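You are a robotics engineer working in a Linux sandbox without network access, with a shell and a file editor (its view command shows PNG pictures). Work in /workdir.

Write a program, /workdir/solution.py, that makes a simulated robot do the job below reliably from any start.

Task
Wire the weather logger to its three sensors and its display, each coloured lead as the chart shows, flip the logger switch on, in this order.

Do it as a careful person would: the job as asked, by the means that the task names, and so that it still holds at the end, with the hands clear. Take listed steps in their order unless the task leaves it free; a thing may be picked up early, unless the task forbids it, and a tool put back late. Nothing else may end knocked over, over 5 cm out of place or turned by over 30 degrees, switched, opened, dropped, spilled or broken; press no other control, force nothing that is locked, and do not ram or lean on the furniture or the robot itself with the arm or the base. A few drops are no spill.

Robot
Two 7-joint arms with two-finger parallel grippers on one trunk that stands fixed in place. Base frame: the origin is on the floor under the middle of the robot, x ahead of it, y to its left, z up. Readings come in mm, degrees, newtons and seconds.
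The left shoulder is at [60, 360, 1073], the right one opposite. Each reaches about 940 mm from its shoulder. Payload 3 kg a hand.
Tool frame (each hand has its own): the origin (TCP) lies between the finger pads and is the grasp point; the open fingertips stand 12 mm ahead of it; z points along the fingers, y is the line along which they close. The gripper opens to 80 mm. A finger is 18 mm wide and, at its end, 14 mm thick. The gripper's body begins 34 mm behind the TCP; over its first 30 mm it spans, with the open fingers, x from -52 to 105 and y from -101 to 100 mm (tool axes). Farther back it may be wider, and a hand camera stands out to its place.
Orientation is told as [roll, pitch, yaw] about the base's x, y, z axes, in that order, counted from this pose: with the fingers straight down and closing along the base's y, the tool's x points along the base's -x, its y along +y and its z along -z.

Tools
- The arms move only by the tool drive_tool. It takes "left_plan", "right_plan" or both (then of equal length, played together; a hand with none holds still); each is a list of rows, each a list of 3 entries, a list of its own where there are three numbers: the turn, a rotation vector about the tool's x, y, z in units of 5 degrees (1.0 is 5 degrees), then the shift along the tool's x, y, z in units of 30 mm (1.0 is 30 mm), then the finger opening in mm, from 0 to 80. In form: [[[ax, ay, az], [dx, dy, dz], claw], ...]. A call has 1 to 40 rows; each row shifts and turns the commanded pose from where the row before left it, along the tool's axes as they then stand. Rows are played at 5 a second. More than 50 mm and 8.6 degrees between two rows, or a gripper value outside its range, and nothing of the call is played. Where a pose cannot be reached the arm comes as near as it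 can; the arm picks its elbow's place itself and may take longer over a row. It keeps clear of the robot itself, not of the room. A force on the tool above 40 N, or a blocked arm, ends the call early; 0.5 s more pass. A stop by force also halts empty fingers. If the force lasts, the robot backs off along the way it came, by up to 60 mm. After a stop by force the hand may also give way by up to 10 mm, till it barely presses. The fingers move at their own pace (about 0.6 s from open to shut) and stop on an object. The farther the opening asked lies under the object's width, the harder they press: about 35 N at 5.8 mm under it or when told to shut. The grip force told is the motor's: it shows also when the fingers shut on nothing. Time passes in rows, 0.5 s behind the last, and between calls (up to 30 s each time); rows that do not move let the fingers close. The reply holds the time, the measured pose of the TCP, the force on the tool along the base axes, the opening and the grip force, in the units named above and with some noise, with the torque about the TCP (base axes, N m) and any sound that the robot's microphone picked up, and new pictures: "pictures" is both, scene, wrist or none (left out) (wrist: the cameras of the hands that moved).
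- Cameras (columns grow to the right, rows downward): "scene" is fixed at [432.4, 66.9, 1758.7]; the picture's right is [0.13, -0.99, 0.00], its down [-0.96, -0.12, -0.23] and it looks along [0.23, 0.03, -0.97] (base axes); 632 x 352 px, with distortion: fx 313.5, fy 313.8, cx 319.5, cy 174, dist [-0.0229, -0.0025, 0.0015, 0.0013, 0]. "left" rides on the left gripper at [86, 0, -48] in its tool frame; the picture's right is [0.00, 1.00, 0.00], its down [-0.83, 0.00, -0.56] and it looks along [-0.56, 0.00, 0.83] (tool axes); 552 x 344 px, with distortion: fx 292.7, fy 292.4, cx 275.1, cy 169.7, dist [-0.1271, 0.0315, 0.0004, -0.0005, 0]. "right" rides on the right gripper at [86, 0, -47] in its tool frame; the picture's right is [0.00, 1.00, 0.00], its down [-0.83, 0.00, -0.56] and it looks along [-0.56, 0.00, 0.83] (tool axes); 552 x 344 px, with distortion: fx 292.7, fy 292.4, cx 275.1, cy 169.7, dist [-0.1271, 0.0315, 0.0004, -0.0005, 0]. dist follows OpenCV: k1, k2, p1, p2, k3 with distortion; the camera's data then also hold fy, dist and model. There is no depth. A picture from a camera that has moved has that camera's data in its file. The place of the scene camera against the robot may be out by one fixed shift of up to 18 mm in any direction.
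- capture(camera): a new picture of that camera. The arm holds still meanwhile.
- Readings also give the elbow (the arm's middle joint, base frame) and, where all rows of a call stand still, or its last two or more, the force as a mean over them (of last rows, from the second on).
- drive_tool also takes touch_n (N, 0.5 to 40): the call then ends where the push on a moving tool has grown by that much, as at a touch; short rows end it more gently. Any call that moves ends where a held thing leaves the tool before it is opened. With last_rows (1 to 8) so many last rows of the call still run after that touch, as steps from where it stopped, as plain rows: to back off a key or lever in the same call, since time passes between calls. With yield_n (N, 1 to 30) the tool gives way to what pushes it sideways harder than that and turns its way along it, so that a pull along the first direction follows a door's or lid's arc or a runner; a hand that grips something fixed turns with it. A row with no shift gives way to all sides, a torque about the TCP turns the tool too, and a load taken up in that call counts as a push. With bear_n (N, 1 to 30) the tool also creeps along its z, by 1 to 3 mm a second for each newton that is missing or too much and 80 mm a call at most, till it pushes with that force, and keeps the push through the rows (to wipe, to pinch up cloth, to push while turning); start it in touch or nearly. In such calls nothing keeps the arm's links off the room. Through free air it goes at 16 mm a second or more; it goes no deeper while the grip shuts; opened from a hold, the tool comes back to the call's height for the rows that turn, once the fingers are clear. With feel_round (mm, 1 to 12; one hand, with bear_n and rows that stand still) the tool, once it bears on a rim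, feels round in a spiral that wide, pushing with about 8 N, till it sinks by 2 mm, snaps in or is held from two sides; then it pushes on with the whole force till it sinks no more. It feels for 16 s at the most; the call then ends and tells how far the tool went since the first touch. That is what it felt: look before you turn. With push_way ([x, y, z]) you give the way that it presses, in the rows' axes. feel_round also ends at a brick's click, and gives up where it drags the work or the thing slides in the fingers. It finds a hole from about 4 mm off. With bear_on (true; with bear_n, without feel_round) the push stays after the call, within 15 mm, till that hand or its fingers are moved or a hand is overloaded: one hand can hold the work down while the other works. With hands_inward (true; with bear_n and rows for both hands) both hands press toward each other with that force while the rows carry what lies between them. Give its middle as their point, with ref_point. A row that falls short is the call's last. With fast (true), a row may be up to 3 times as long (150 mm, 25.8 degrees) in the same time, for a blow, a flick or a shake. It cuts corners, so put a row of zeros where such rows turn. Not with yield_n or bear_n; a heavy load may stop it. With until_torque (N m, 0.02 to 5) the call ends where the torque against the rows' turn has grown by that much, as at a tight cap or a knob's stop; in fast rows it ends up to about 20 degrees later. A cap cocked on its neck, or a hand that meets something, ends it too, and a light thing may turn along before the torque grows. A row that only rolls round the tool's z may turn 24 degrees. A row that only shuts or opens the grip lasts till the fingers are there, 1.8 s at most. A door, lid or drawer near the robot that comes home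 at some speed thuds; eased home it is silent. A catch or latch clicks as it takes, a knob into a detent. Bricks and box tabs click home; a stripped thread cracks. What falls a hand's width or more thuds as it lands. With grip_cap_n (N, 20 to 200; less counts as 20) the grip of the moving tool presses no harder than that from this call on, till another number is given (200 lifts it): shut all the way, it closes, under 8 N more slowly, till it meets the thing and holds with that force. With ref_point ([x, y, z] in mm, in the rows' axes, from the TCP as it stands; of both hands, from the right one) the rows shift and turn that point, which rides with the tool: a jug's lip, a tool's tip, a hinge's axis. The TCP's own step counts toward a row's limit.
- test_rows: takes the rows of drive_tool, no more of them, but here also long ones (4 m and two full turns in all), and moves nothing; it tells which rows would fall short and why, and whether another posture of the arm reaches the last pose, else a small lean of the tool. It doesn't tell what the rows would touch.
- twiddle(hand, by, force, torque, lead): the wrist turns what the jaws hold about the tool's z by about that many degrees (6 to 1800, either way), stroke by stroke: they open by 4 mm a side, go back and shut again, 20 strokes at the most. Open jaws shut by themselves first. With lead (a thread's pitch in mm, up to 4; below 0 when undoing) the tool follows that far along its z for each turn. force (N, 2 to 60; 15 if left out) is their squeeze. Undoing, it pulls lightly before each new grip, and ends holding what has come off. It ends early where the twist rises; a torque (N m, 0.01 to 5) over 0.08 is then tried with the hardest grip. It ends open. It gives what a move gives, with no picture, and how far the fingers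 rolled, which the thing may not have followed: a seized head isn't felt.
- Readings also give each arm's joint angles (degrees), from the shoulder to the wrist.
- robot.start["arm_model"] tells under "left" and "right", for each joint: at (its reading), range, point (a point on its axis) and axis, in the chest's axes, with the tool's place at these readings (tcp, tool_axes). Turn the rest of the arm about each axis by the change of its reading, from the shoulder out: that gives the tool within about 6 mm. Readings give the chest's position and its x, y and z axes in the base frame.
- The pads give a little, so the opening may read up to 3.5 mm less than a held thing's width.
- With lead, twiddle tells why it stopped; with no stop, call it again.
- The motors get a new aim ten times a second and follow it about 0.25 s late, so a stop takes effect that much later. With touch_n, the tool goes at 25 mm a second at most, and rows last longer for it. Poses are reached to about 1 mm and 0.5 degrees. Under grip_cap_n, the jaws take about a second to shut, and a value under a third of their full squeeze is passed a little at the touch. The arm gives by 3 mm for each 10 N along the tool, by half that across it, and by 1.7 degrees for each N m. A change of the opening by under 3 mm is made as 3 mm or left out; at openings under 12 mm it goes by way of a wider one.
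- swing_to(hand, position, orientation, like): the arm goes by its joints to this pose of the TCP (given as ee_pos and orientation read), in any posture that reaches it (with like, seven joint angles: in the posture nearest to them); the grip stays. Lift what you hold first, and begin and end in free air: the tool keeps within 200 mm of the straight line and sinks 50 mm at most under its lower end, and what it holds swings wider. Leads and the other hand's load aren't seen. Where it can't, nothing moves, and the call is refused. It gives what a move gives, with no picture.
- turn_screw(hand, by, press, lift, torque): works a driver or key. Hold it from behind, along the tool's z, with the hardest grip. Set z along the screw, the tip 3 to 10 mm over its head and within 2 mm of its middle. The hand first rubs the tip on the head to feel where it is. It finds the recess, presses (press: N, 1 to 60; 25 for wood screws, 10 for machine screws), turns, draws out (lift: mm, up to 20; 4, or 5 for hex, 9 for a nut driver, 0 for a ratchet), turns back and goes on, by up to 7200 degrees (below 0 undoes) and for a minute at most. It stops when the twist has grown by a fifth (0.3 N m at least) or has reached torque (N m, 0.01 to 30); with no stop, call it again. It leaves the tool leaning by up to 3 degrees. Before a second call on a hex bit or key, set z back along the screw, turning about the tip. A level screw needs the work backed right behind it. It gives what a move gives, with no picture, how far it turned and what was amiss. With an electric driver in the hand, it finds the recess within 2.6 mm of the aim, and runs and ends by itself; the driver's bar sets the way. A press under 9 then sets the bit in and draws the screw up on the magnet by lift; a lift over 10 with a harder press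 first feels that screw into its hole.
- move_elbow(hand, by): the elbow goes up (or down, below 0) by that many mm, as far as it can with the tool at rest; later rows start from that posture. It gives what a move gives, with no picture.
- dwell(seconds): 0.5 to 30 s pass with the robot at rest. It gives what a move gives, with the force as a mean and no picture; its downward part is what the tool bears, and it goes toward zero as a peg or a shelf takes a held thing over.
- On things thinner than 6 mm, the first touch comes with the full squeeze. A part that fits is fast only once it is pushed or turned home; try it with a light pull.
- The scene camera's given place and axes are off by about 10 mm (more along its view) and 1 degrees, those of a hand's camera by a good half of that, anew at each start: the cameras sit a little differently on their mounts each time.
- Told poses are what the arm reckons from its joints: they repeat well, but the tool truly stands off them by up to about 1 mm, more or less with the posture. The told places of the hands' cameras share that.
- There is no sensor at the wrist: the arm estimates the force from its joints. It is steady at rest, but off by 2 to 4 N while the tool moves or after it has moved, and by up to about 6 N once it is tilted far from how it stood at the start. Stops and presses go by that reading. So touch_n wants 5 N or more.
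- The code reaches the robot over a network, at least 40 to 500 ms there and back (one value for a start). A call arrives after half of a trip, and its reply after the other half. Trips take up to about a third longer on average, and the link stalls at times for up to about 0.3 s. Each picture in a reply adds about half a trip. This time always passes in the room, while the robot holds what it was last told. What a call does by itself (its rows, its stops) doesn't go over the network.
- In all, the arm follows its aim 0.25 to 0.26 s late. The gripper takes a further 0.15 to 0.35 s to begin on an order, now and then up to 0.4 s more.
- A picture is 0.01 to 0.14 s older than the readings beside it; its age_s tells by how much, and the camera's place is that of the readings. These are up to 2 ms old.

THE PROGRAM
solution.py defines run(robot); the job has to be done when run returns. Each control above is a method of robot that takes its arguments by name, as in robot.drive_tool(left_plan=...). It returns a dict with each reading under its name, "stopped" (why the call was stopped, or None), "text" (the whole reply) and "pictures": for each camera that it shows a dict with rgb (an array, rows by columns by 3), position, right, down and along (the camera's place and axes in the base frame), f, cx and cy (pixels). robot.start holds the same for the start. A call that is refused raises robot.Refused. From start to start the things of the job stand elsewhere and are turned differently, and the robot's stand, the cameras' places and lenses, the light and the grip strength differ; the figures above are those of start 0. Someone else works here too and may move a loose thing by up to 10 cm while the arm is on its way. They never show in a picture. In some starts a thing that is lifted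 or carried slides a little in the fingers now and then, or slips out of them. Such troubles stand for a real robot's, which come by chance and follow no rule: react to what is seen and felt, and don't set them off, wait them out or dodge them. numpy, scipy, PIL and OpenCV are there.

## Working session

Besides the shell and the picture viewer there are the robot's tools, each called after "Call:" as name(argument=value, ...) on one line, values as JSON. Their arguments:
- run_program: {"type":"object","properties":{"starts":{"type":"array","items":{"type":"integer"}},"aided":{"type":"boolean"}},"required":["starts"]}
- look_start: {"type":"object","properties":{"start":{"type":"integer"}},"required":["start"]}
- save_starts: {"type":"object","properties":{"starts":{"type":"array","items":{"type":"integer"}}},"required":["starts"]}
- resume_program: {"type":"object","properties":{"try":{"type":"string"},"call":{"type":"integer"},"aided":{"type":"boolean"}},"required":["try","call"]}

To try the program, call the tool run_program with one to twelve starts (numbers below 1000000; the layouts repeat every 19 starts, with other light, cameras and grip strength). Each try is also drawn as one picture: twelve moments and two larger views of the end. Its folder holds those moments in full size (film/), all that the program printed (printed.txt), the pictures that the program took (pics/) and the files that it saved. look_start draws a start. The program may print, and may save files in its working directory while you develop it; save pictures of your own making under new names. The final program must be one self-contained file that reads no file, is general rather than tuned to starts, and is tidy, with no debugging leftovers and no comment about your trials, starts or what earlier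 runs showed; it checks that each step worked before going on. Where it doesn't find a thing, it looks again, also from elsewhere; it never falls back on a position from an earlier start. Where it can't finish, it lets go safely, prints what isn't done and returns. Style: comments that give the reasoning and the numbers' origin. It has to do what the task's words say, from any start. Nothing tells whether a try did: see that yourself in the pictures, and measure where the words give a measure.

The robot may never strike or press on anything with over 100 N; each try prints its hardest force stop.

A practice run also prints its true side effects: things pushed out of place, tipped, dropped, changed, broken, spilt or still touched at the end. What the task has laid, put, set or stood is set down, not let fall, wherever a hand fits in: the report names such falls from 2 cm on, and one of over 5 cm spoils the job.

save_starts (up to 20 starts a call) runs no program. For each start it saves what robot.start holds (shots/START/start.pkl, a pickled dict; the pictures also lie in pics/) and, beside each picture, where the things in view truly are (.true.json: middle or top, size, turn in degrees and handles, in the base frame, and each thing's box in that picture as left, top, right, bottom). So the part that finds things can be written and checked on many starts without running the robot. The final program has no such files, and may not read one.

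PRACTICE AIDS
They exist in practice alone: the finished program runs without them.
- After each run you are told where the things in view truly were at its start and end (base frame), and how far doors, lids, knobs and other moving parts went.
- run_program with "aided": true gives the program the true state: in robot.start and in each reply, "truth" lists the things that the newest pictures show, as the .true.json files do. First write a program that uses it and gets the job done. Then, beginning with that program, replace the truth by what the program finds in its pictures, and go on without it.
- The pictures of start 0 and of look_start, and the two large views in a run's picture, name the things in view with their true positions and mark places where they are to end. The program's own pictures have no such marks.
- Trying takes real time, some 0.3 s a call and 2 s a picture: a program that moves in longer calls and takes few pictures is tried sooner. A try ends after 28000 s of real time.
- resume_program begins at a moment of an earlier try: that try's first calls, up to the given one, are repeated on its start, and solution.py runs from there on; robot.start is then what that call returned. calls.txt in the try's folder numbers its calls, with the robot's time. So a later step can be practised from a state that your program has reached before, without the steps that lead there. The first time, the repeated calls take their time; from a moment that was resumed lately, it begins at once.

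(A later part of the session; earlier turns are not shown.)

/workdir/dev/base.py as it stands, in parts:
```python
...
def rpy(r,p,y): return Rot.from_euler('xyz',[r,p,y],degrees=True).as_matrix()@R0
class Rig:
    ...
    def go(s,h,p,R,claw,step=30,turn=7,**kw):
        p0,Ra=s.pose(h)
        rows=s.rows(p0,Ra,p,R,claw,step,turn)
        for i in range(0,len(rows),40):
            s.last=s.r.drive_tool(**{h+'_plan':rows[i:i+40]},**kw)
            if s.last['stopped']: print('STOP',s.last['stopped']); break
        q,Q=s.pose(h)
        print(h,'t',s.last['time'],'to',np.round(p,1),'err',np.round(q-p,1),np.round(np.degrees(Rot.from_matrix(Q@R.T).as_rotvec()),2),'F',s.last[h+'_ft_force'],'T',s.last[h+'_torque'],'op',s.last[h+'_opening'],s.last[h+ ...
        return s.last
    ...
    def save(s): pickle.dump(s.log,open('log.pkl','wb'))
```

```bash
cd /workdir; ls runs runs/002_start0 runs/002_start0/pics | head -70; head -60 runs/002_start0/printed.txt | cut -c1-220; head -8 runs/002_start0/calls.txt | cut -c1-200
```

```text
runs:
002_start0

runs/002_start0:
calls.txt
film
film.png
log.pkl
pics
printed.txt
solution.py

runs/002_start0/pics:
000_left.json
000_left.png
000_right.json
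000_right.png
000_scene.json
000_scene.png
003_right.json
003_right.png
006_right.json
006_right.png
008_right.json
008_right.png
010_right.json
010_right.png
013_right.json
013_right.png
015_right.json
015_right.png
017_right.json
017_right.png
023_right.json
023_right.png
027_right.json
027_right.png
031_right.json
031_right.png
037_right.json
037_right.png
041_right.json
041_right.png
045_right.json
045_right.png
051_right.json
051_right.png
055_right.json
055_right.png
059_right.json
059_right.png
066_right.json
066_right.png
070_right.json
070_right.png
073_right.json
073_right.png
left t 2.0 to [ 500  450 1100] err [-0.5 -0.5  0. ] [-0.1 -0.1  0.1] F [0.3, 2.1, 0.5] T [0.17, -0.1, -0.11] op 80.0 0.1 J [-2.3, -18.6, -8.5, 134.0, -2.9, 64.3, -9.1]
right t 4.7 to [ 630 -130  860] err [-0.1  1.  -0.3] [ 0.  -0.1  0.1] F [0.4, -0.9, 0.8] T [0.24, 0.25, 0.11] op 80.0 0.0 J [56.3, 33.4, -42.0, 124.1, -64.9, -7.9, 92.5]
right t 6.3 to [630 -60 860] err [-0.2 -0.5  0.2] [-0.16 -0.1  -0.11] F [0.8, -2.2, 0.2] T [0.21, 0.27, 0.25] op 80.0 0.1 J [53.6, 32.7, -30.9, 119.5, -57.7, 1.7, 88.7]
right t 7.9 to [630  10 860] err [ 0.  -0.5 -0.5] [ 0.25  0.1  -0.23] F [-0.1, -2.0, -0.2] T [0.13, 0.08, 0.18] op 80.0 0.0 J [52.7, 35.2, -23.1, 112.5, -50.4, 9.0, 85.4]
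right t 9.5 to [630  80 860] err [0.3 0.  0.9] [-0.16  0.1   0.39] F [-0.8, -0.2, 0.3] T [0.01, 0.02, 0.1] op 80.0 0.0 J [52.9, 39.6, -17.2, 102.8, -44.4, 16.8, 82.1]
right t 11.8 to [630 150 860] err [ 1.3 -0.7  0.1] [0.  0.2 0. ] F [-2.4, -1.2, 1.6] T [0.0, 0.06, 0.23] op 80.0 0.0 J [53.7, 46.0, -13.0, 90.2, -39.1, 24.7, 79.8]
right t 14.2 to [630 230 860] err [-0.9  1.  -0.1] [ 0.08 -0.3  -0.04] F [-0.5, -1.6, -0.4] T [0.31, 0.06, 0.08] op 80.0 0.1 J [55.4, 56.5, -9.7, 70.6, -34.3, 35.1, 77.1]
right t 16.1 to [630 300 860] err [ 0.  -0.7  0. ] [-0.08 -0.1  -0.06] F [0.1, 0.3, -1.1] T [-0.01, 0.14, 0.17] op 80.0 0.1 J [55.5, 80.0, -6.8, 27.6, -27.0, 54.6, 67.9]
taken
dict_keys(['stopped', 'text', 'taken', 'truth', 'pictures', 'tag'])
time: 16.1
left_ee_pos: [499.6, 449.9, 1100.2]
left_orientation: [0.0, 0.0, 0.1]
left_ft_force: [0.8, 1.6, 1.5]
left_torque: [0.07, 0.02, -0.2]
left_opening: 80.0
left_gripper_force: 0.1
left_joint angles: [-2.3, -18.5, -8.5, 133.9, -3.0, 64.5, -9.0]
left_elbow: [35.8, 371.1, 1398.9]
right_ee_pos: [630.0, 299.3, 860.0]
right_orientation: [-0.1, -35.1, 0.0]
right_ft_force: [0.1, 0.3, -1.1]
right_torque: [-0.01, 0.14, 0.17]
right_opening: 80.0
right_gripper_force: 0.1
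right_joint angles: [55.5, 80.0, -6.8, 27.6, -27.0, 54.6, 67.9]
right_elbow: [252.1, -96.9, 1046.9]
right joints allow a turn about the tool's z of: [50.0, -270.0]
chest position: [-0.0, 0.0, 1072.9]
chest axes: [[1.0, 0.0, 0.0], [0.0, 1.0, 0.0], [0.0, 0.0, 1.0]]
right t 20.0 to [497 -60 860] err [-0.8  1.2 -0.2] [ 0.2 -0.1  0. ] F [-0.5, -1.5, -1.4] T [0.24, 0.21, 0.06] op 80.0 0.0 J [27.9, 17.0, 6.5, 131.7, -3.4, 31.2, 36.9]
right t 23.6 to [497 -60 860] err [ 0.7 -0.1  0. ] [ 0.01  0.19 -0.05] F [-0.5, -1.3, 0.1] T [0.18, -0.06, 0.06] op 80.0 0.0 J [86.4, 31.1, -49.6, 123.5, 16.6, 47.0, 118.5]
right t 25.1 to [477 -60 790] err [ 0.2 -0.5 -1. ] [-0.09  0.2   0.05] F [-1.4, -0.8, 0.0] T [0.16, -0.03, 0.1] op 80.0 0.0 J [90.2, 42.7, -49.3, 124.7, 32.7, 41.9, 110.4]
right t 28.9 to [497 -60 860] err [0.  0.6 0.6] [-0.3 -0.1  0.1] F [-1.4, -2.8, -0.3] T [0.28, 0.0, 0.0] op 80.0 0.0 J [68.5, 20.3, -32.7, 130.9, 19.4, 33.4, 21.0]
right t 30.2 to [497 -60 775] err [ 0.7 -1.3  0.3] [ 0.28 -0.   -0.3 ] F [-0.9, -0.2, 1.7] T [0.05, 0.12, 0.14] op 80.0 0.1 J [67.9, 34.2, -24.7, 137.1, 26.2, -2.6, 22.6]
right t 33.8 to [477 -60 860] err [-0.7  0.9 -0.2] [ 0.2  -0.01  0.4 ] F [0.2, -0.4, -2.5] T [-0.02, 0.19, -0.09] op 80.0 0.0 J [-10.9, 19.0, 42.9, 140.7, 0.5, 17.2, -59.3]
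right t 35.2 to [477 -60 790] err [-0.2  0.   0.1] [-0.21 -0.26 -0.43] F [-0.3, -2.5, -0.7] T [0.16, 0.1, 0.1] op 80.0 0.0 J [-13.9, 35.3, 41.8, 141.0, -1.4, 0.9, -66.0]
right t 36.8 to [477 -60 860] err [-0.1  0.  -0.3] [-0.2   0.1  -0.17] F [0.3, -1.4, -1.7] T [0.19, 0.31, -0.02] op 80.0 0.1 J [-10.7, 18.9, 42.6, 140.5, 0.0, 17.5, -58.3]
right t 40.1 to [ 549 -137  860] err [ 0.7 -0.2 -0.2] [ 0.2  0.2 -0. ] F [-2.0, -1.6, -0.9] T [0.12, -0.05, 0.15] op 80.0 0.1 J [14.4, 18.3, 9.7, 129.8, -5.1, 32.4, 28.0]
right t 43.5 to [ 549 -137  860] err [ 0.1  0.6 -0.3] [ 0.05 -0.38  0.1 ] F [-2.0, -1.4, -0.7] T [0.16, -0.09, 0.1] op 80.0 0.1 J [50.8, 21.4, -23.3, 126.2, -9.1, 39.6, 118.9]
right t 44.9 to [ 529 -137  790] err [-0.8 -0.6  0.1] [-0.  -0.   0.2] F [0.5, -2.4, 1.6] T [0.34, 0.22, 0.08] op 80.0 0.1 J [55.7, 30.0, -26.2, 128.6, -1.6, 30.4, 116.2]
right t 48.3 to [ 549 -137  860] err [0.9 0.  0.2] [-0.1 -0.   0.1] F [-0.9, 0.1, -1.4] T [-0.05, 0.04, 0.13] op 80.0 0.0 J [29.5, 18.0, -4.8, 129.8, 2.6, 32.3, 22.6]
right t 49.7 to [ 549 -137  775] err [-1.   0.  -0.4] [ 0.   0.2 -0.3] F [-0.3, -2.2, -2.4] T [0.25, 0.11, 0.2] op 80.0 0.0 J [46.7, 32.3, -20.7, 137.7, -8.4, -5.5, 39.4]
right t 53.5 to [ 529 -137  860] err [0.9 0.1 0.6] [-0.09 -0.11  0.17] F [0.5, -2.3, -0.8] T [0.12, 0.12, 0.09] op 80.0 0.0 J [-42.3, 33.4, 60.8, 134.9, -30.1, 28.8, -57.0]
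right t 54.8 to [ 529 -137  790] err [-0.2  0.6 -0.4] [0.17 0.29 0.03] F [-0.7, -3.5, 0.2] T [0.25, 0.24, 0.1] op 80.0 0.1 J [-39.5, 47.2, 51.9, 133.5, -33.8, 18.5, -62.1]
right t 56.7 to [ 529 -137  860] err [-0.4 -0.1  0.4] [ 0.05 -0.38 -0.3 ] F [-1.1, -1.1, -2.8] T [0.13, 0.2, -0.03] op 80.0 0.0 J [-42.1, 32.9, 60.5, 135.5, -29.7, 27.8, -56.9]
right t 60.2 to [ 594 -148  860] err [ 0.1 -0.1 -0.8] [-0.2  0.2  0. ] F [-2.1, -2.9, -0.4] T [0.19, 0.02, 0.18] op 80.0 0.0 J [-7.4, 26.1, 29.0, 121.3, -20.6, 37.6, 35.7]
right t 63.7 to [ 594 -148  860] err [-0.4 -0.3  1.2] [ 0.1 -0.  -0.3] F [-2.7, -2.7, -0.3] T [0.2, -0.19, 0.19] op 80.0 0.1 J [49.2, 27.4, -25.4, 117.0, -2.6, 44.8, 118.9]
right t 65.0 to [ 574 -148  790] err [0.8 0.  0.3] [0.   0.1  0.47] F [0.2, -2.3, 0.7] T [0.28, 0.05, 0.01] op 80.0 0.1 J [57.1, 36.7, -31.3, 119.5, 8.8, 36.3, 112.8]
right t 68.7 to [ 594 -148  860] err [-0.6  0.5 -0.3] [-0.1 -0.3 -0. ] F [-0.9, -0.8, 0.2] T [0.02, 0.0, 0.05] op 80.0 0.1 J [31.5, 22.9, -9.6, 122.4, 6.1, 35.0, 17.6]
right t 70.2 to [ 594 -148  775] err [-0.2 -0.1 -0.3] [-0.09  0.3  -0.23] F [-0.7, -0.9, 0.2] T [0.08, 0.22, 0.16] op 80.0 0.1 J [40.4, 34.9, -16.4, 130.8, 2.0, -2.0, 26.5]
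right t 73.9 to [ 574 -148  860] err [ 0.3  0.1 -0.3] [-0.   -0.1   0.17] F [0.2, -0.6, -1.3] T [0.06, 0.16, 0.13] op 80.0 0.0 J [-31.5, 30.4, 49.5, 129.4, -18.1, 26.9, -60.3]
right t 75.2 to [ 574 -148  790] err [0.3 0.5 0.1] [-0.2  -0.09 -0.14] F [-1.4, -2.7, 1.1] T [0.17, 0.16, -0.05] op 80.0 0.1 J [-32.4, 44.1, 45.9, 128.9, -19.9, 15.7, -66.2]
right t 76.8 to [ 574 -148  860] err [-0.4 -1.2  0.4] [ 0.3   0.09 -0.17] F [-2.0, -0.1, -2.3] T [0.02, 0.14, -0.07] op 80.0 0.0 J [-32.0, 30.3, 49.8, 129.7, -17.5, 26.9, -60.5]
right t 80.1 to [629 -30 860] err [-0.5  0.  -1.2] [ 0.1 -0.1  0. ] F [-1.2, -3.4, -3.0] T [0.4, 0.06, 0.09] op 80.0 0.1 J [15.1, 35.4, 16.6, 102.3, -13.7, 44.2, 38.6]
right t 84.4 to [629 -30 860] err [-0.7 -0.3  0.4] [-0.08  0.2   0.15] F [-0.2, -2.3, 0.4] T [0.25, 0.15, -0.04] op 80.0 0.2 J [65.1, 47.0, -39.8, 92.1, 19.1, 60.6, 118.6]
right t 86.4 to [609 -30 790] err [0.4 0.7 0. ] [-0.01 -0.1   0.03] F [-0.7, -2.2, 0.0] T [0.29, 0.04, 0.09] op 80.0 0.1 J [70.0, 54.9, -42.9, 95.0, 29.0, 54.6, 115.2]
right t 90.2 to [629 -30 860] err [-0.7  1.3  0.4] [-0.2  0.2  0.2] F [-0.7, -3.7, -2.4] T [0.4, 0.06, 0.02] op 80.0 0.0 J [50.4, 36.6, -22.4, 101.7, 18.3, 45.6, 18.8]
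right t 91.7 to [629 -30 775] err [ 1.1 -0.4  0.5] [-0.  -0.2 -0.2] F [-1.2, 0.0, -0.6] T [-0.07, 0.1, 0.12] op 80.0 0.0 J [56.3, 45.4, -23.6, 111.9, 18.8, 10.2, 23.6]
right t 95.1 to [609 -30 860] err [-0.1 -0.9  0.1] [0.21 0.07 0.13] F [0.8, -1.6, -2.5] T [0.13, 0.23, 0.06] op 80.0 0.1 J [10.2, 30.9, 19.8, 114.1, 5.6, 28.3, -61.3]
1 2.0 s drive_tool
2 4.7 s drive_tool
3 4.9 s capture
4 6.3 s drive_tool
5 6.5 s capture
6 7.9 s drive_tool
7 8.1 s capture
8 9.5 s drive_tool
```

```bash
cd /workdir; cat > dev/sheet.py <<'E'
import sys,pickle,numpy as np,cv2
def sheet(ims,cols,out):
    h=max(i.shape[0] for i in ims); w=max(i.shape[1] for i in ims)
    rows=(len(ims)+cols-1)//cols
    S=np.zeros((rows*h,cols*w,3),np.uint8)
    for k,i in enumerate(ims): S[k//cols*h:k//cols*h+i.shape[0],k%cols*w:k%cols*w+i.shape[1]]=i
    cv2.imwrite(out,S[:,:,::-1])
E
cat > dev/v1.py <<'E'
from sheet import *
import glob
L=pickle.load(open(glob.glob('runs/002_start0/**/log.pkl',recursive=True)[0],'rb'))
f=lambda r:np.ascontiguousarray(r['pictures']['right']['rgb'][::-1,::-1])
sheet([cv2.resize(f(L[i]),None,fx=1.6,fy=1.6,interpolation=cv2.INTER_CUBIC) for i in (1,2,4,5)],2,'dev/a.png')
sheet([f(r) for r in L[7:]],3,'dev/b.png')
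E
PYTHONPATH=dev python3 dev/v1.py
```

```text
Traceback (most recent call last):
  File "/workdir/dev/v1.py", line 1, in <module>
    from sheet import *
  File "/workdir/dev/sheet.py", line 1, in <module>
    import sys,pickle,numpy as np,cv2
ModuleNotFoundError: No module named 'cv2'
```

```bash
cd /workdir; python3 dev/v1.py
```

```text
(no output)
```

View /workdir/dev/a.png

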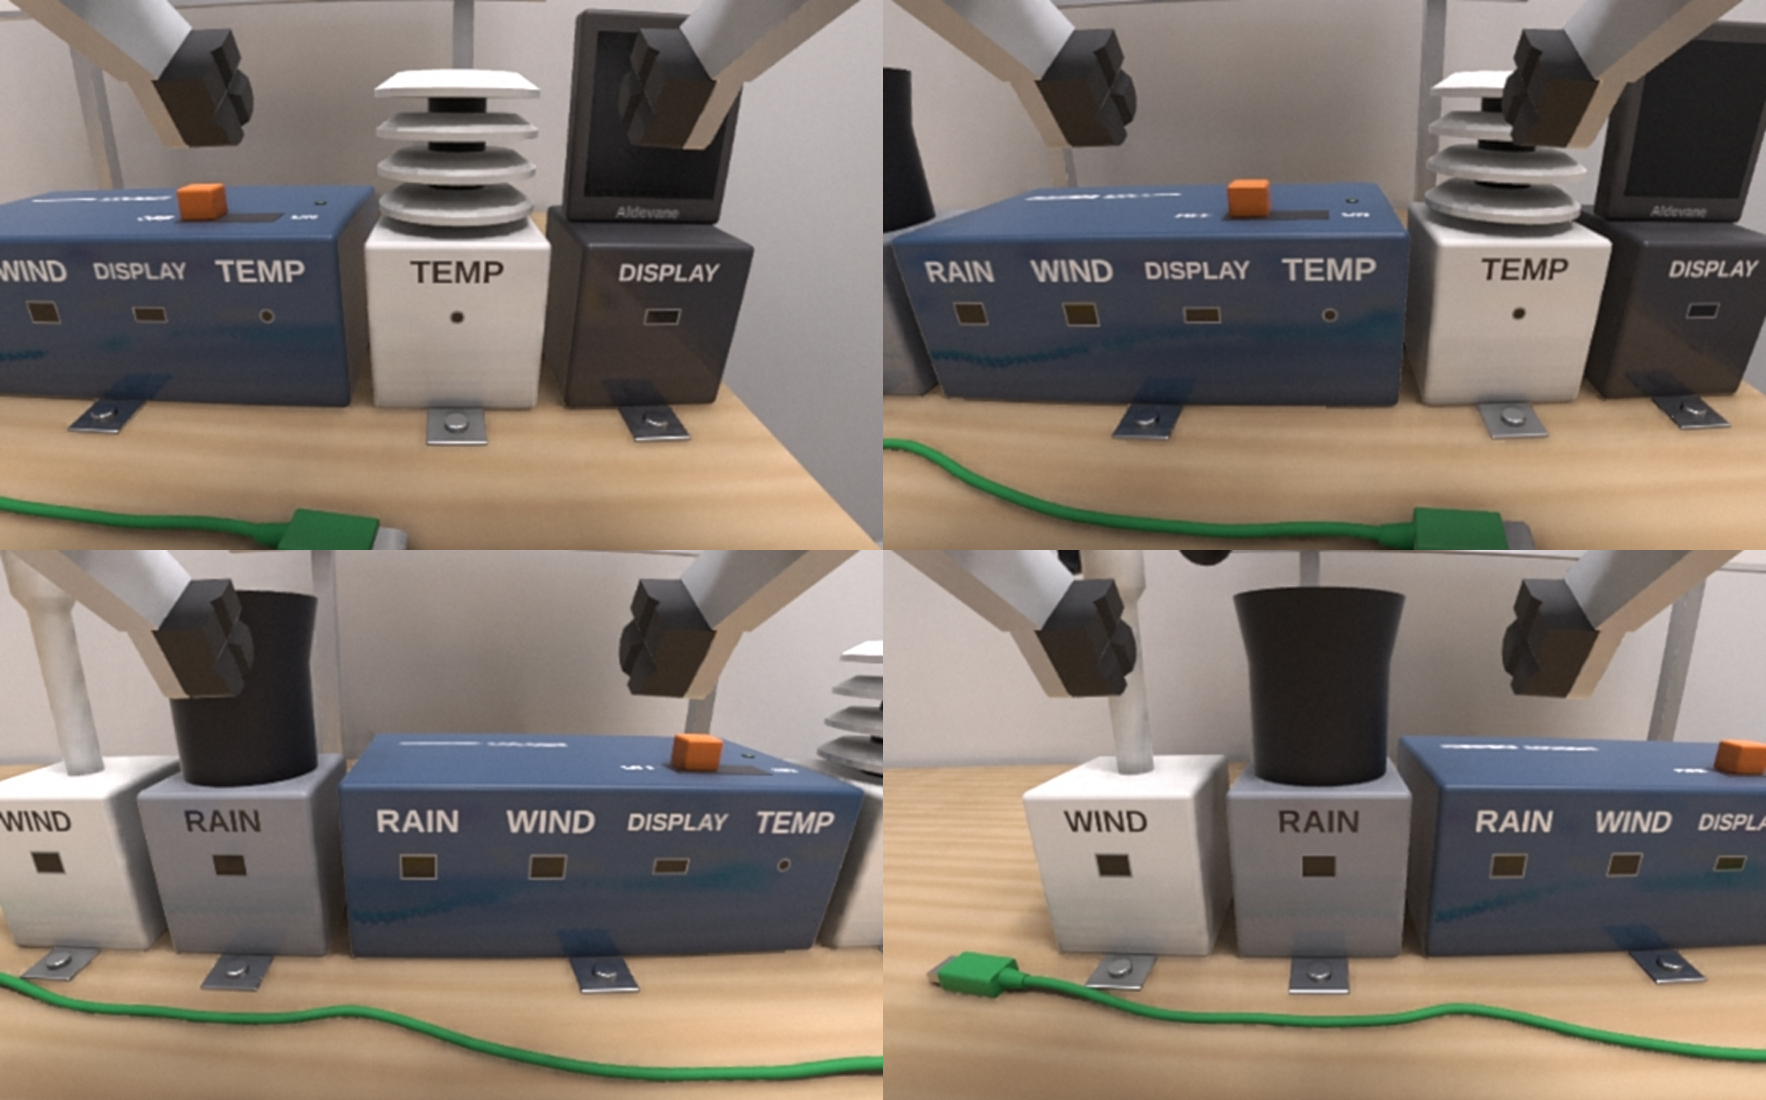

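View /workdir/dev/b.png

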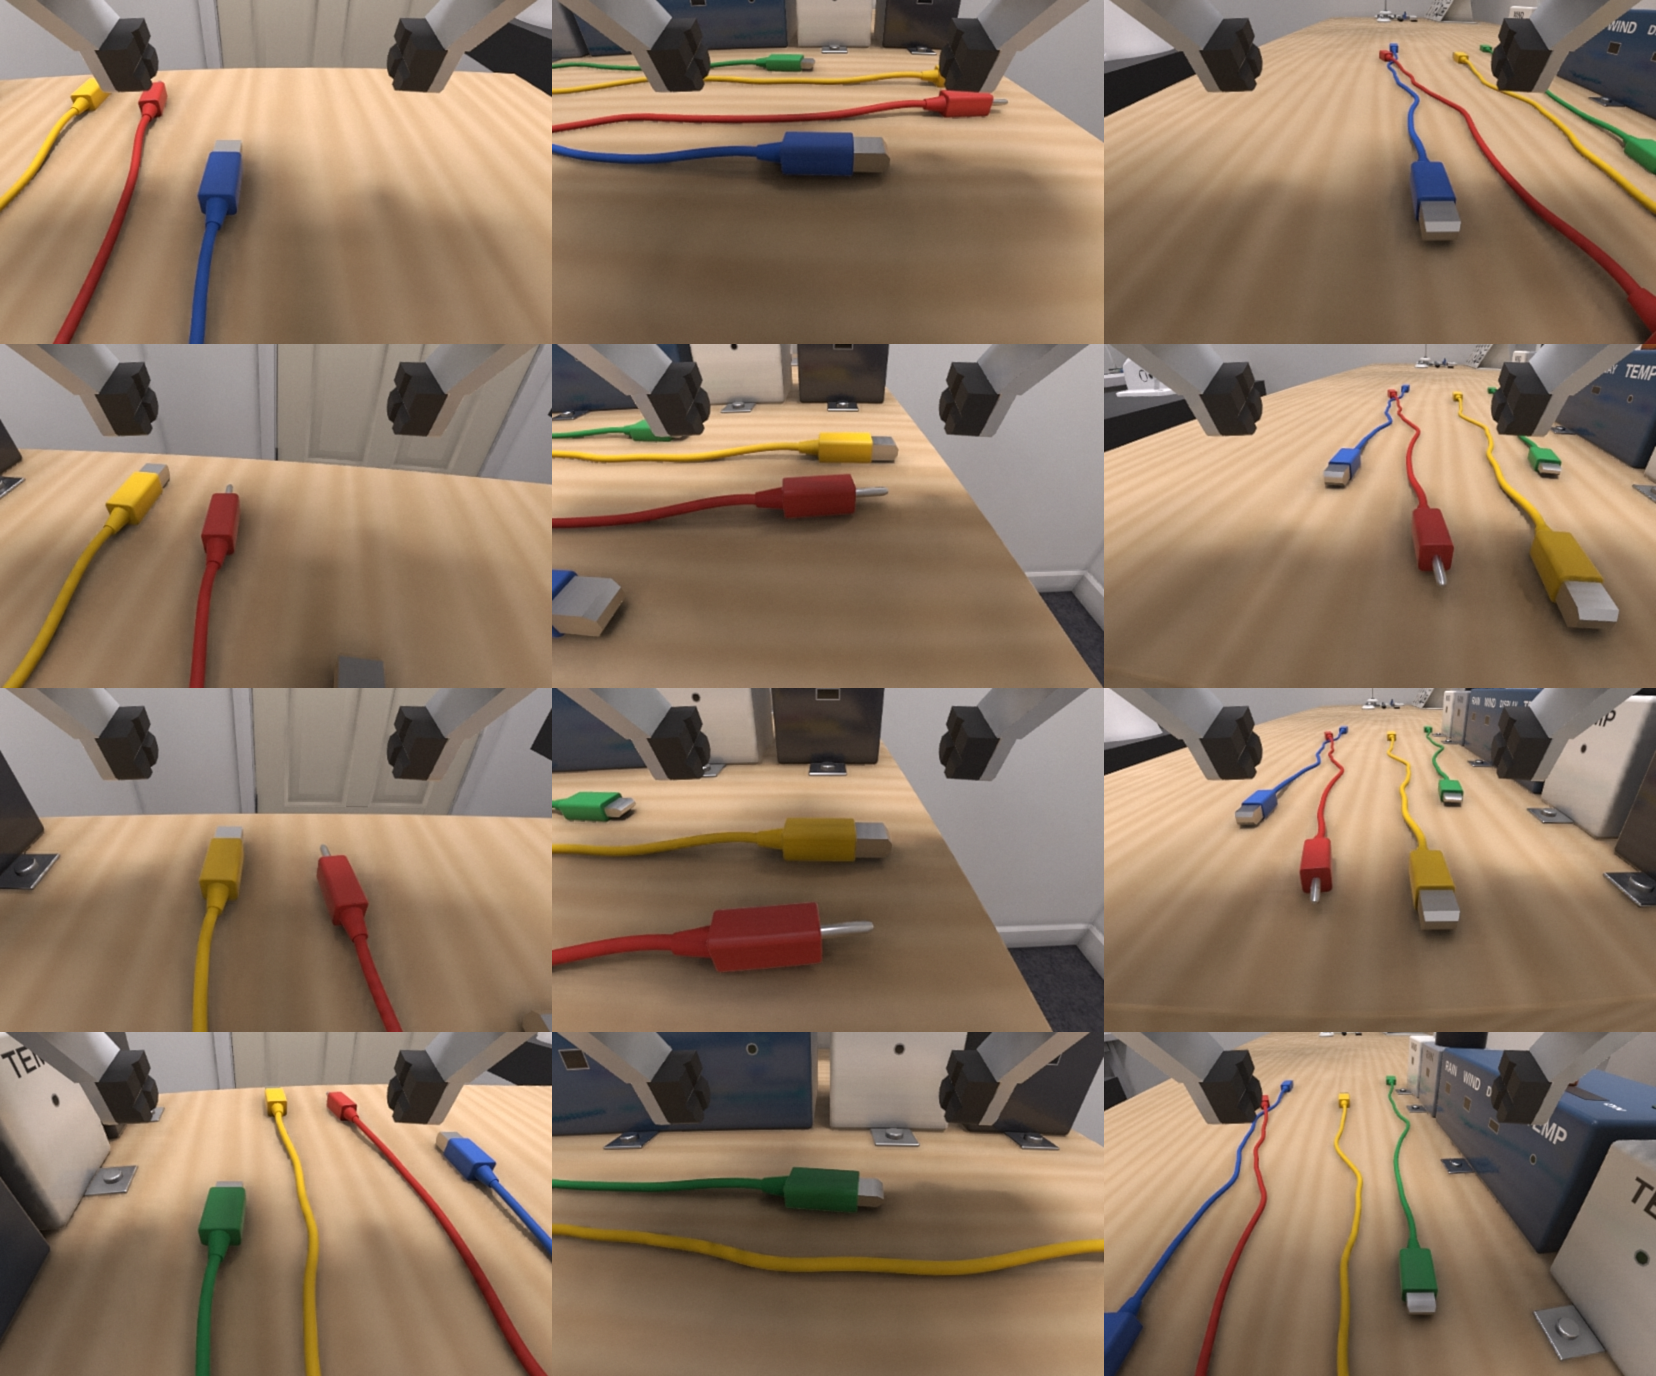

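```bash
cd /workdir; cat > dev/e2.py <<'E'
def run(robot):
    g=Rig(robot)
    def snap(c,tag):
        r=g.snap(c,tag); r['state']={k:v for k,v in g.last.items() if k not in('pictures','text')}
    g.go('left',[520,330,1050],rpy(0,0,0),80)
    g.go('right',[520,-100,950],rpy(0,0,0),80)
    g.go('left',[520,120,1060],rpy(0,-56,-90),80)
    snap('left','hand_side')
    g.go('right',[520,-100,950],rpy(0,0,90),80)
    snap('left','hand_front')
    g.go('right',[520,-100,950],rpy(0,0,90),14)
    snap('left','hand_front14')
    g.go('right',[520,40,1010],rpy(0,0,90),14,step=15)
    snap('left','finger_front14')
    g.go('right',[520,-100,1010],rpy(0,0,90),14)
    g.go('right',[520,-100,1010],rpy(0,0,0),80)
    g.go('right',[520,-20,1010],rpy(0,0,0),80,step=15)
    snap('left','finger_side')
    g.go('right',[520,-150,1000],rpy(0,0,0),80)
    g.go('left',[500,450,1100],rpy(0,0,0),80)
    for p,o in (([600,-40,860],(0,-20,0)),([600,-40,860],(0,-20,35)),([600,60,860],(0,-20,-35)),([600,90,860],(20,-20,0)),([600,90,860],(-20,-20,0)),([560,90,880],(0,-35,0)),([620,90,950],(0,0,0)),([600,200,860],(0,-20,20)),([640,90,800],(0,-15,0)),([560,90,1000],(0,-20,0)),([560,90,1050],(0,-50,0)),([560,90,1050],(0,25,0)),([640,-150,1000],(0,0,60))):
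        g.go('right',p,rpy(*o),80); snap('right','cal')
    g.save()
E
cat dev/base.py dev/e2.py | sed "s/,'J',s.last\[h+'_joint angles'\]//; s/        print(h,'t'/        if 0: print(h,'t'/" > solution.py
```

```text
(no output)
```

Call:
run_program(starts=[0], aided=true)

```text
start 0: the program ran to its end; ended at 61 s after 42 calls; force stops 0; side effects: none; picture: runs/003_start0/film.png
truly, at the start (base frame, mm): blue lead middle [505.0, 144.0, 733.0]; blue plug middle [516.0, 347.0, 736.0], turned -3.0 degrees; blue plug middle [497.0, -60.0, 736.0], turned 178.0 degrees; red lead middle [529.0, 66.0, 733.0]; red plug middle [498.0, 268.0, 736.0], turned 14.0 degrees; red plug middle [549.0, -137.0, 736.0], turned -173.0 degrees; yellow lead middle [598.0, 55.0, 733.0]; yellow plug middle [601.0, 259.0, 736.0], turned -1.0 degrees; yellow plug middle [594.0, -148.0, 736.0], turned 179.0 degrees; green lead middle [654.0, 170.0, 733.0]; green plug middle [679.0, 370.0, 735.0], turned -7.0 degrees; green plug middle [629.0, -30.0, 735.0], turned 173.0 degrees; logger switch middle [727.0, 40.0, 815.0], slid to 0.0 (shut 0.0, open 22.0)
truly, at the end (base frame, mm): blue lead middle [505.0, 144.0, 733.0]; blue plug middle [516.0, 347.0, 736.0], turned -3.0 degrees; blue plug middle [497.0, -60.0, 736.0], turned 178.0 degrees; red lead middle [529.0, 66.0, 733.0]; red plug middle [498.0, 268.0, 736.0], turned 14.0 degrees; red plug middle [549.0, -137.0, 736.0], turned -173.0 degrees; yellow lead middle [598.0, 55.0, 733.0]; yellow plug middle [601.0, 259.0, 736.0], turned -1.0 degrees; yellow plug middle [594.0, -148.0, 736.0], turned 179.0 degrees; green lead middle [654.0, 170.0, 733.0]; green plug middle [679.0, 370.0, 735.0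], turned -7.0 degrees; green plug middle [629.0, -30.0, 735.0], turned 173.0 degrees; logger switch middle [727.0, 40.0, 815.0], slid to 0.0 (shut 0.0, open 22.0)
truly, parts that move: logger switch slides from 0 (shut) to 22 (open) mm: 0 at the start, 0 to 0 on the way, 0 at the end
```

```bash
cd /workdir; cat > dev/geo.py <<'E'
import numpy as np,cv2,pickle
from scipy.spatial.transform import Rotation as Rot
from sheet import sheet
from base import rpy
def camR(p): 
    u,_,v=np.linalg.svd(np.array([p['right'],p['down'],p['along']],float).T); return u@v
def proj(p,P,R=None,c=None):
    R=camR(p) if R is None else R; c=p['position'] if c is None else c
    q=(np.asarray(P,float)-c)@R; x=q[...,0]/q[...,2]; y=q[...,1]/q[...,2]
    k1,k2,p1,p2,k3=p['dist']; r=x*x+y*y; s=1+k1*r+k2*r*r
    return np.stack([p['f']*(x*s+2*p1*x*y+p2*(r+2*x*x))+p['cx'],p['fy']*(y*s+p1*(r+2*y*y)+2*p2*x*y)+p['cy']],-1)
def rect(p,o,u,v,ur,vr,res,R=None,c=None,grid=0):
    a=np.arange(ur[0],ur[1],res*np.sign(ur[1]-ur[0])); b=np.arange(vr[0],vr[1],res*np.sign(vr[1]-vr[0]))
    P=np.asarray(o)+a[None,:,None]*np.asarray(u)+b[:,None,None]*np.asarray(v)
    m=proj(p,P,R,c).astype(np.float32)
    im=cv2.remap(p['rgb'],m[...,0],m[...,1],cv2.INTER_CUBIC)
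    if grid:
        o2=im.copy()
        for t in np.arange(np.ceil(min(ur)/grid)*grid,max(ur),grid):
            i=int(round(abs(t-ur[0])/res)); cv2.line(o2,(i,0),(i,9999),(255,0,0) if t==0 else (0,200,255),1); cv2.putText(im,'%d'%t,(i+1,10),0,.35,(255,0,0));cv2.putText(o2,'%d'%t,(i+1,10),0,.35,(255,0,0))
        for t in np.arange(np.ceil(min(vr)/grid)*grid,max(vr),grid):
            i=int(round(abs(t-vr[0])/res)); cv2.line(o2,(0,i),(9999,i),(255,0,0) if t==0 else (0,200,255),1); cv2.putText(im,'%d'%t,(1,i-1),0,.35,(255,0,0));cv2.putText(o2,'%d'%t,(1,i-1),0,.35,(255,0,0))
        im=cv2.addWeighted(im,.65,o2,.35,0)
    return im
E
cat > dev/v2.py <<'E'
from geo import *
L=pickle.load(open('runs/003_start0/log.pkl','rb'))
def tv(i,ax,ur,vr,res,grid):
    r=L[i]; p=r['pictures']['left']; o=np.array(r['state']['right_ee_pos']); R=rpy(*r['state']['right_orientation'])
    return rect(p,o,R[:,ax],R[:,2],ur,vr,res,grid=grid)
sheet([tv(0,0,(-130,140),(-200,20),.4,20),tv(1,1,(-135,135),(-200,20),.4,20),tv(3,1,(-45,45),(-50,20),.1333,5),tv(2,1,(-135,135),(-200,20),.4,20)],2,'dev/a.png')
E
python3 dev/v2.py
```

```text
(no output)
```

View /workdir/dev/a.png

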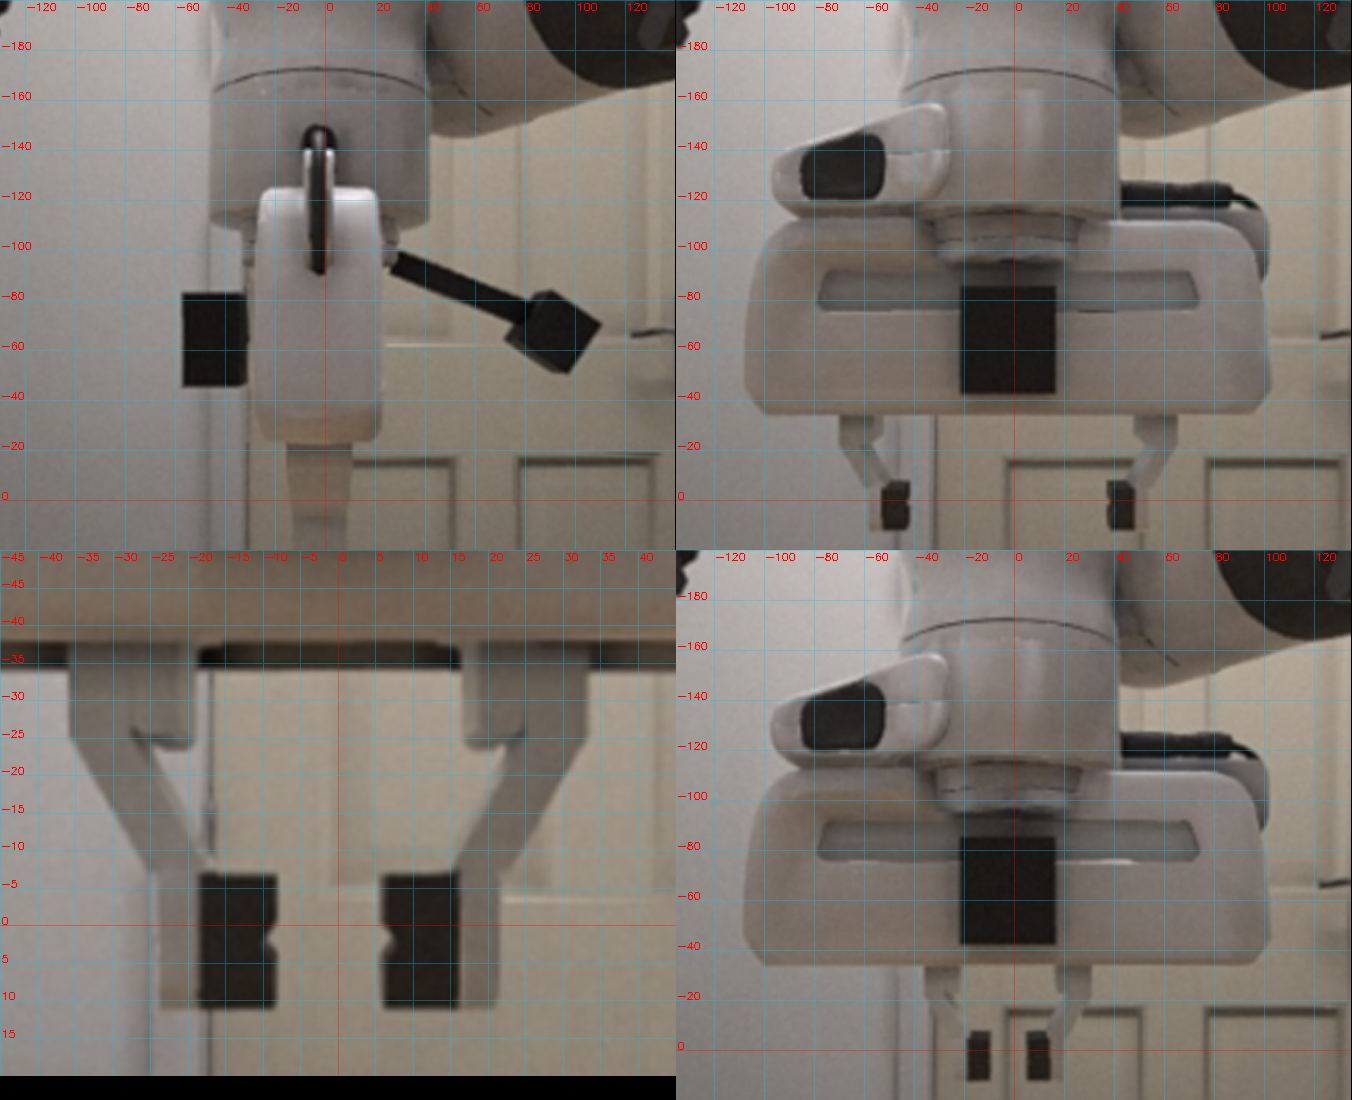

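```bash
cd /workdir; cat > dev/v3.py <<'E'
from geo import *
L=pickle.load(open('runs/002_start0/log.pkl','rb'))
M=pickle.load(open('runs/003_start0/log.pkl','rb'))
ims=[rect(r['pictures']['right'],[700,90,730],[0,1,0],[0,0,1],(270,-270),(200,-10),.4,grid=20) for r in (M[10],)]
ims+=[rect(r['pictures']['right'],[700,90,730],[0,1,0],[0,0,1],(270,-270),(90,-10),.4,grid=20) for r in (L[1],L[5])]
ims+=[rect(r['pictures']['right'],[700,90,808],[0,1,0],[1,0,0],(270,-270),(130,-20),.4,grid=20) for r in (M[11],)]
cv2.imwrite('dev/a.png',np.vstack(ims)[:,:,::-1])
f=lambda r:np.ascontiguousarray(r['pictures']['right']['rgb'][::-1,::-1])
sheet([f(r) for r in M[13:17]],2,'dev/b.png')
E
python3 dev/v3.py
```

```text
(no output)
```

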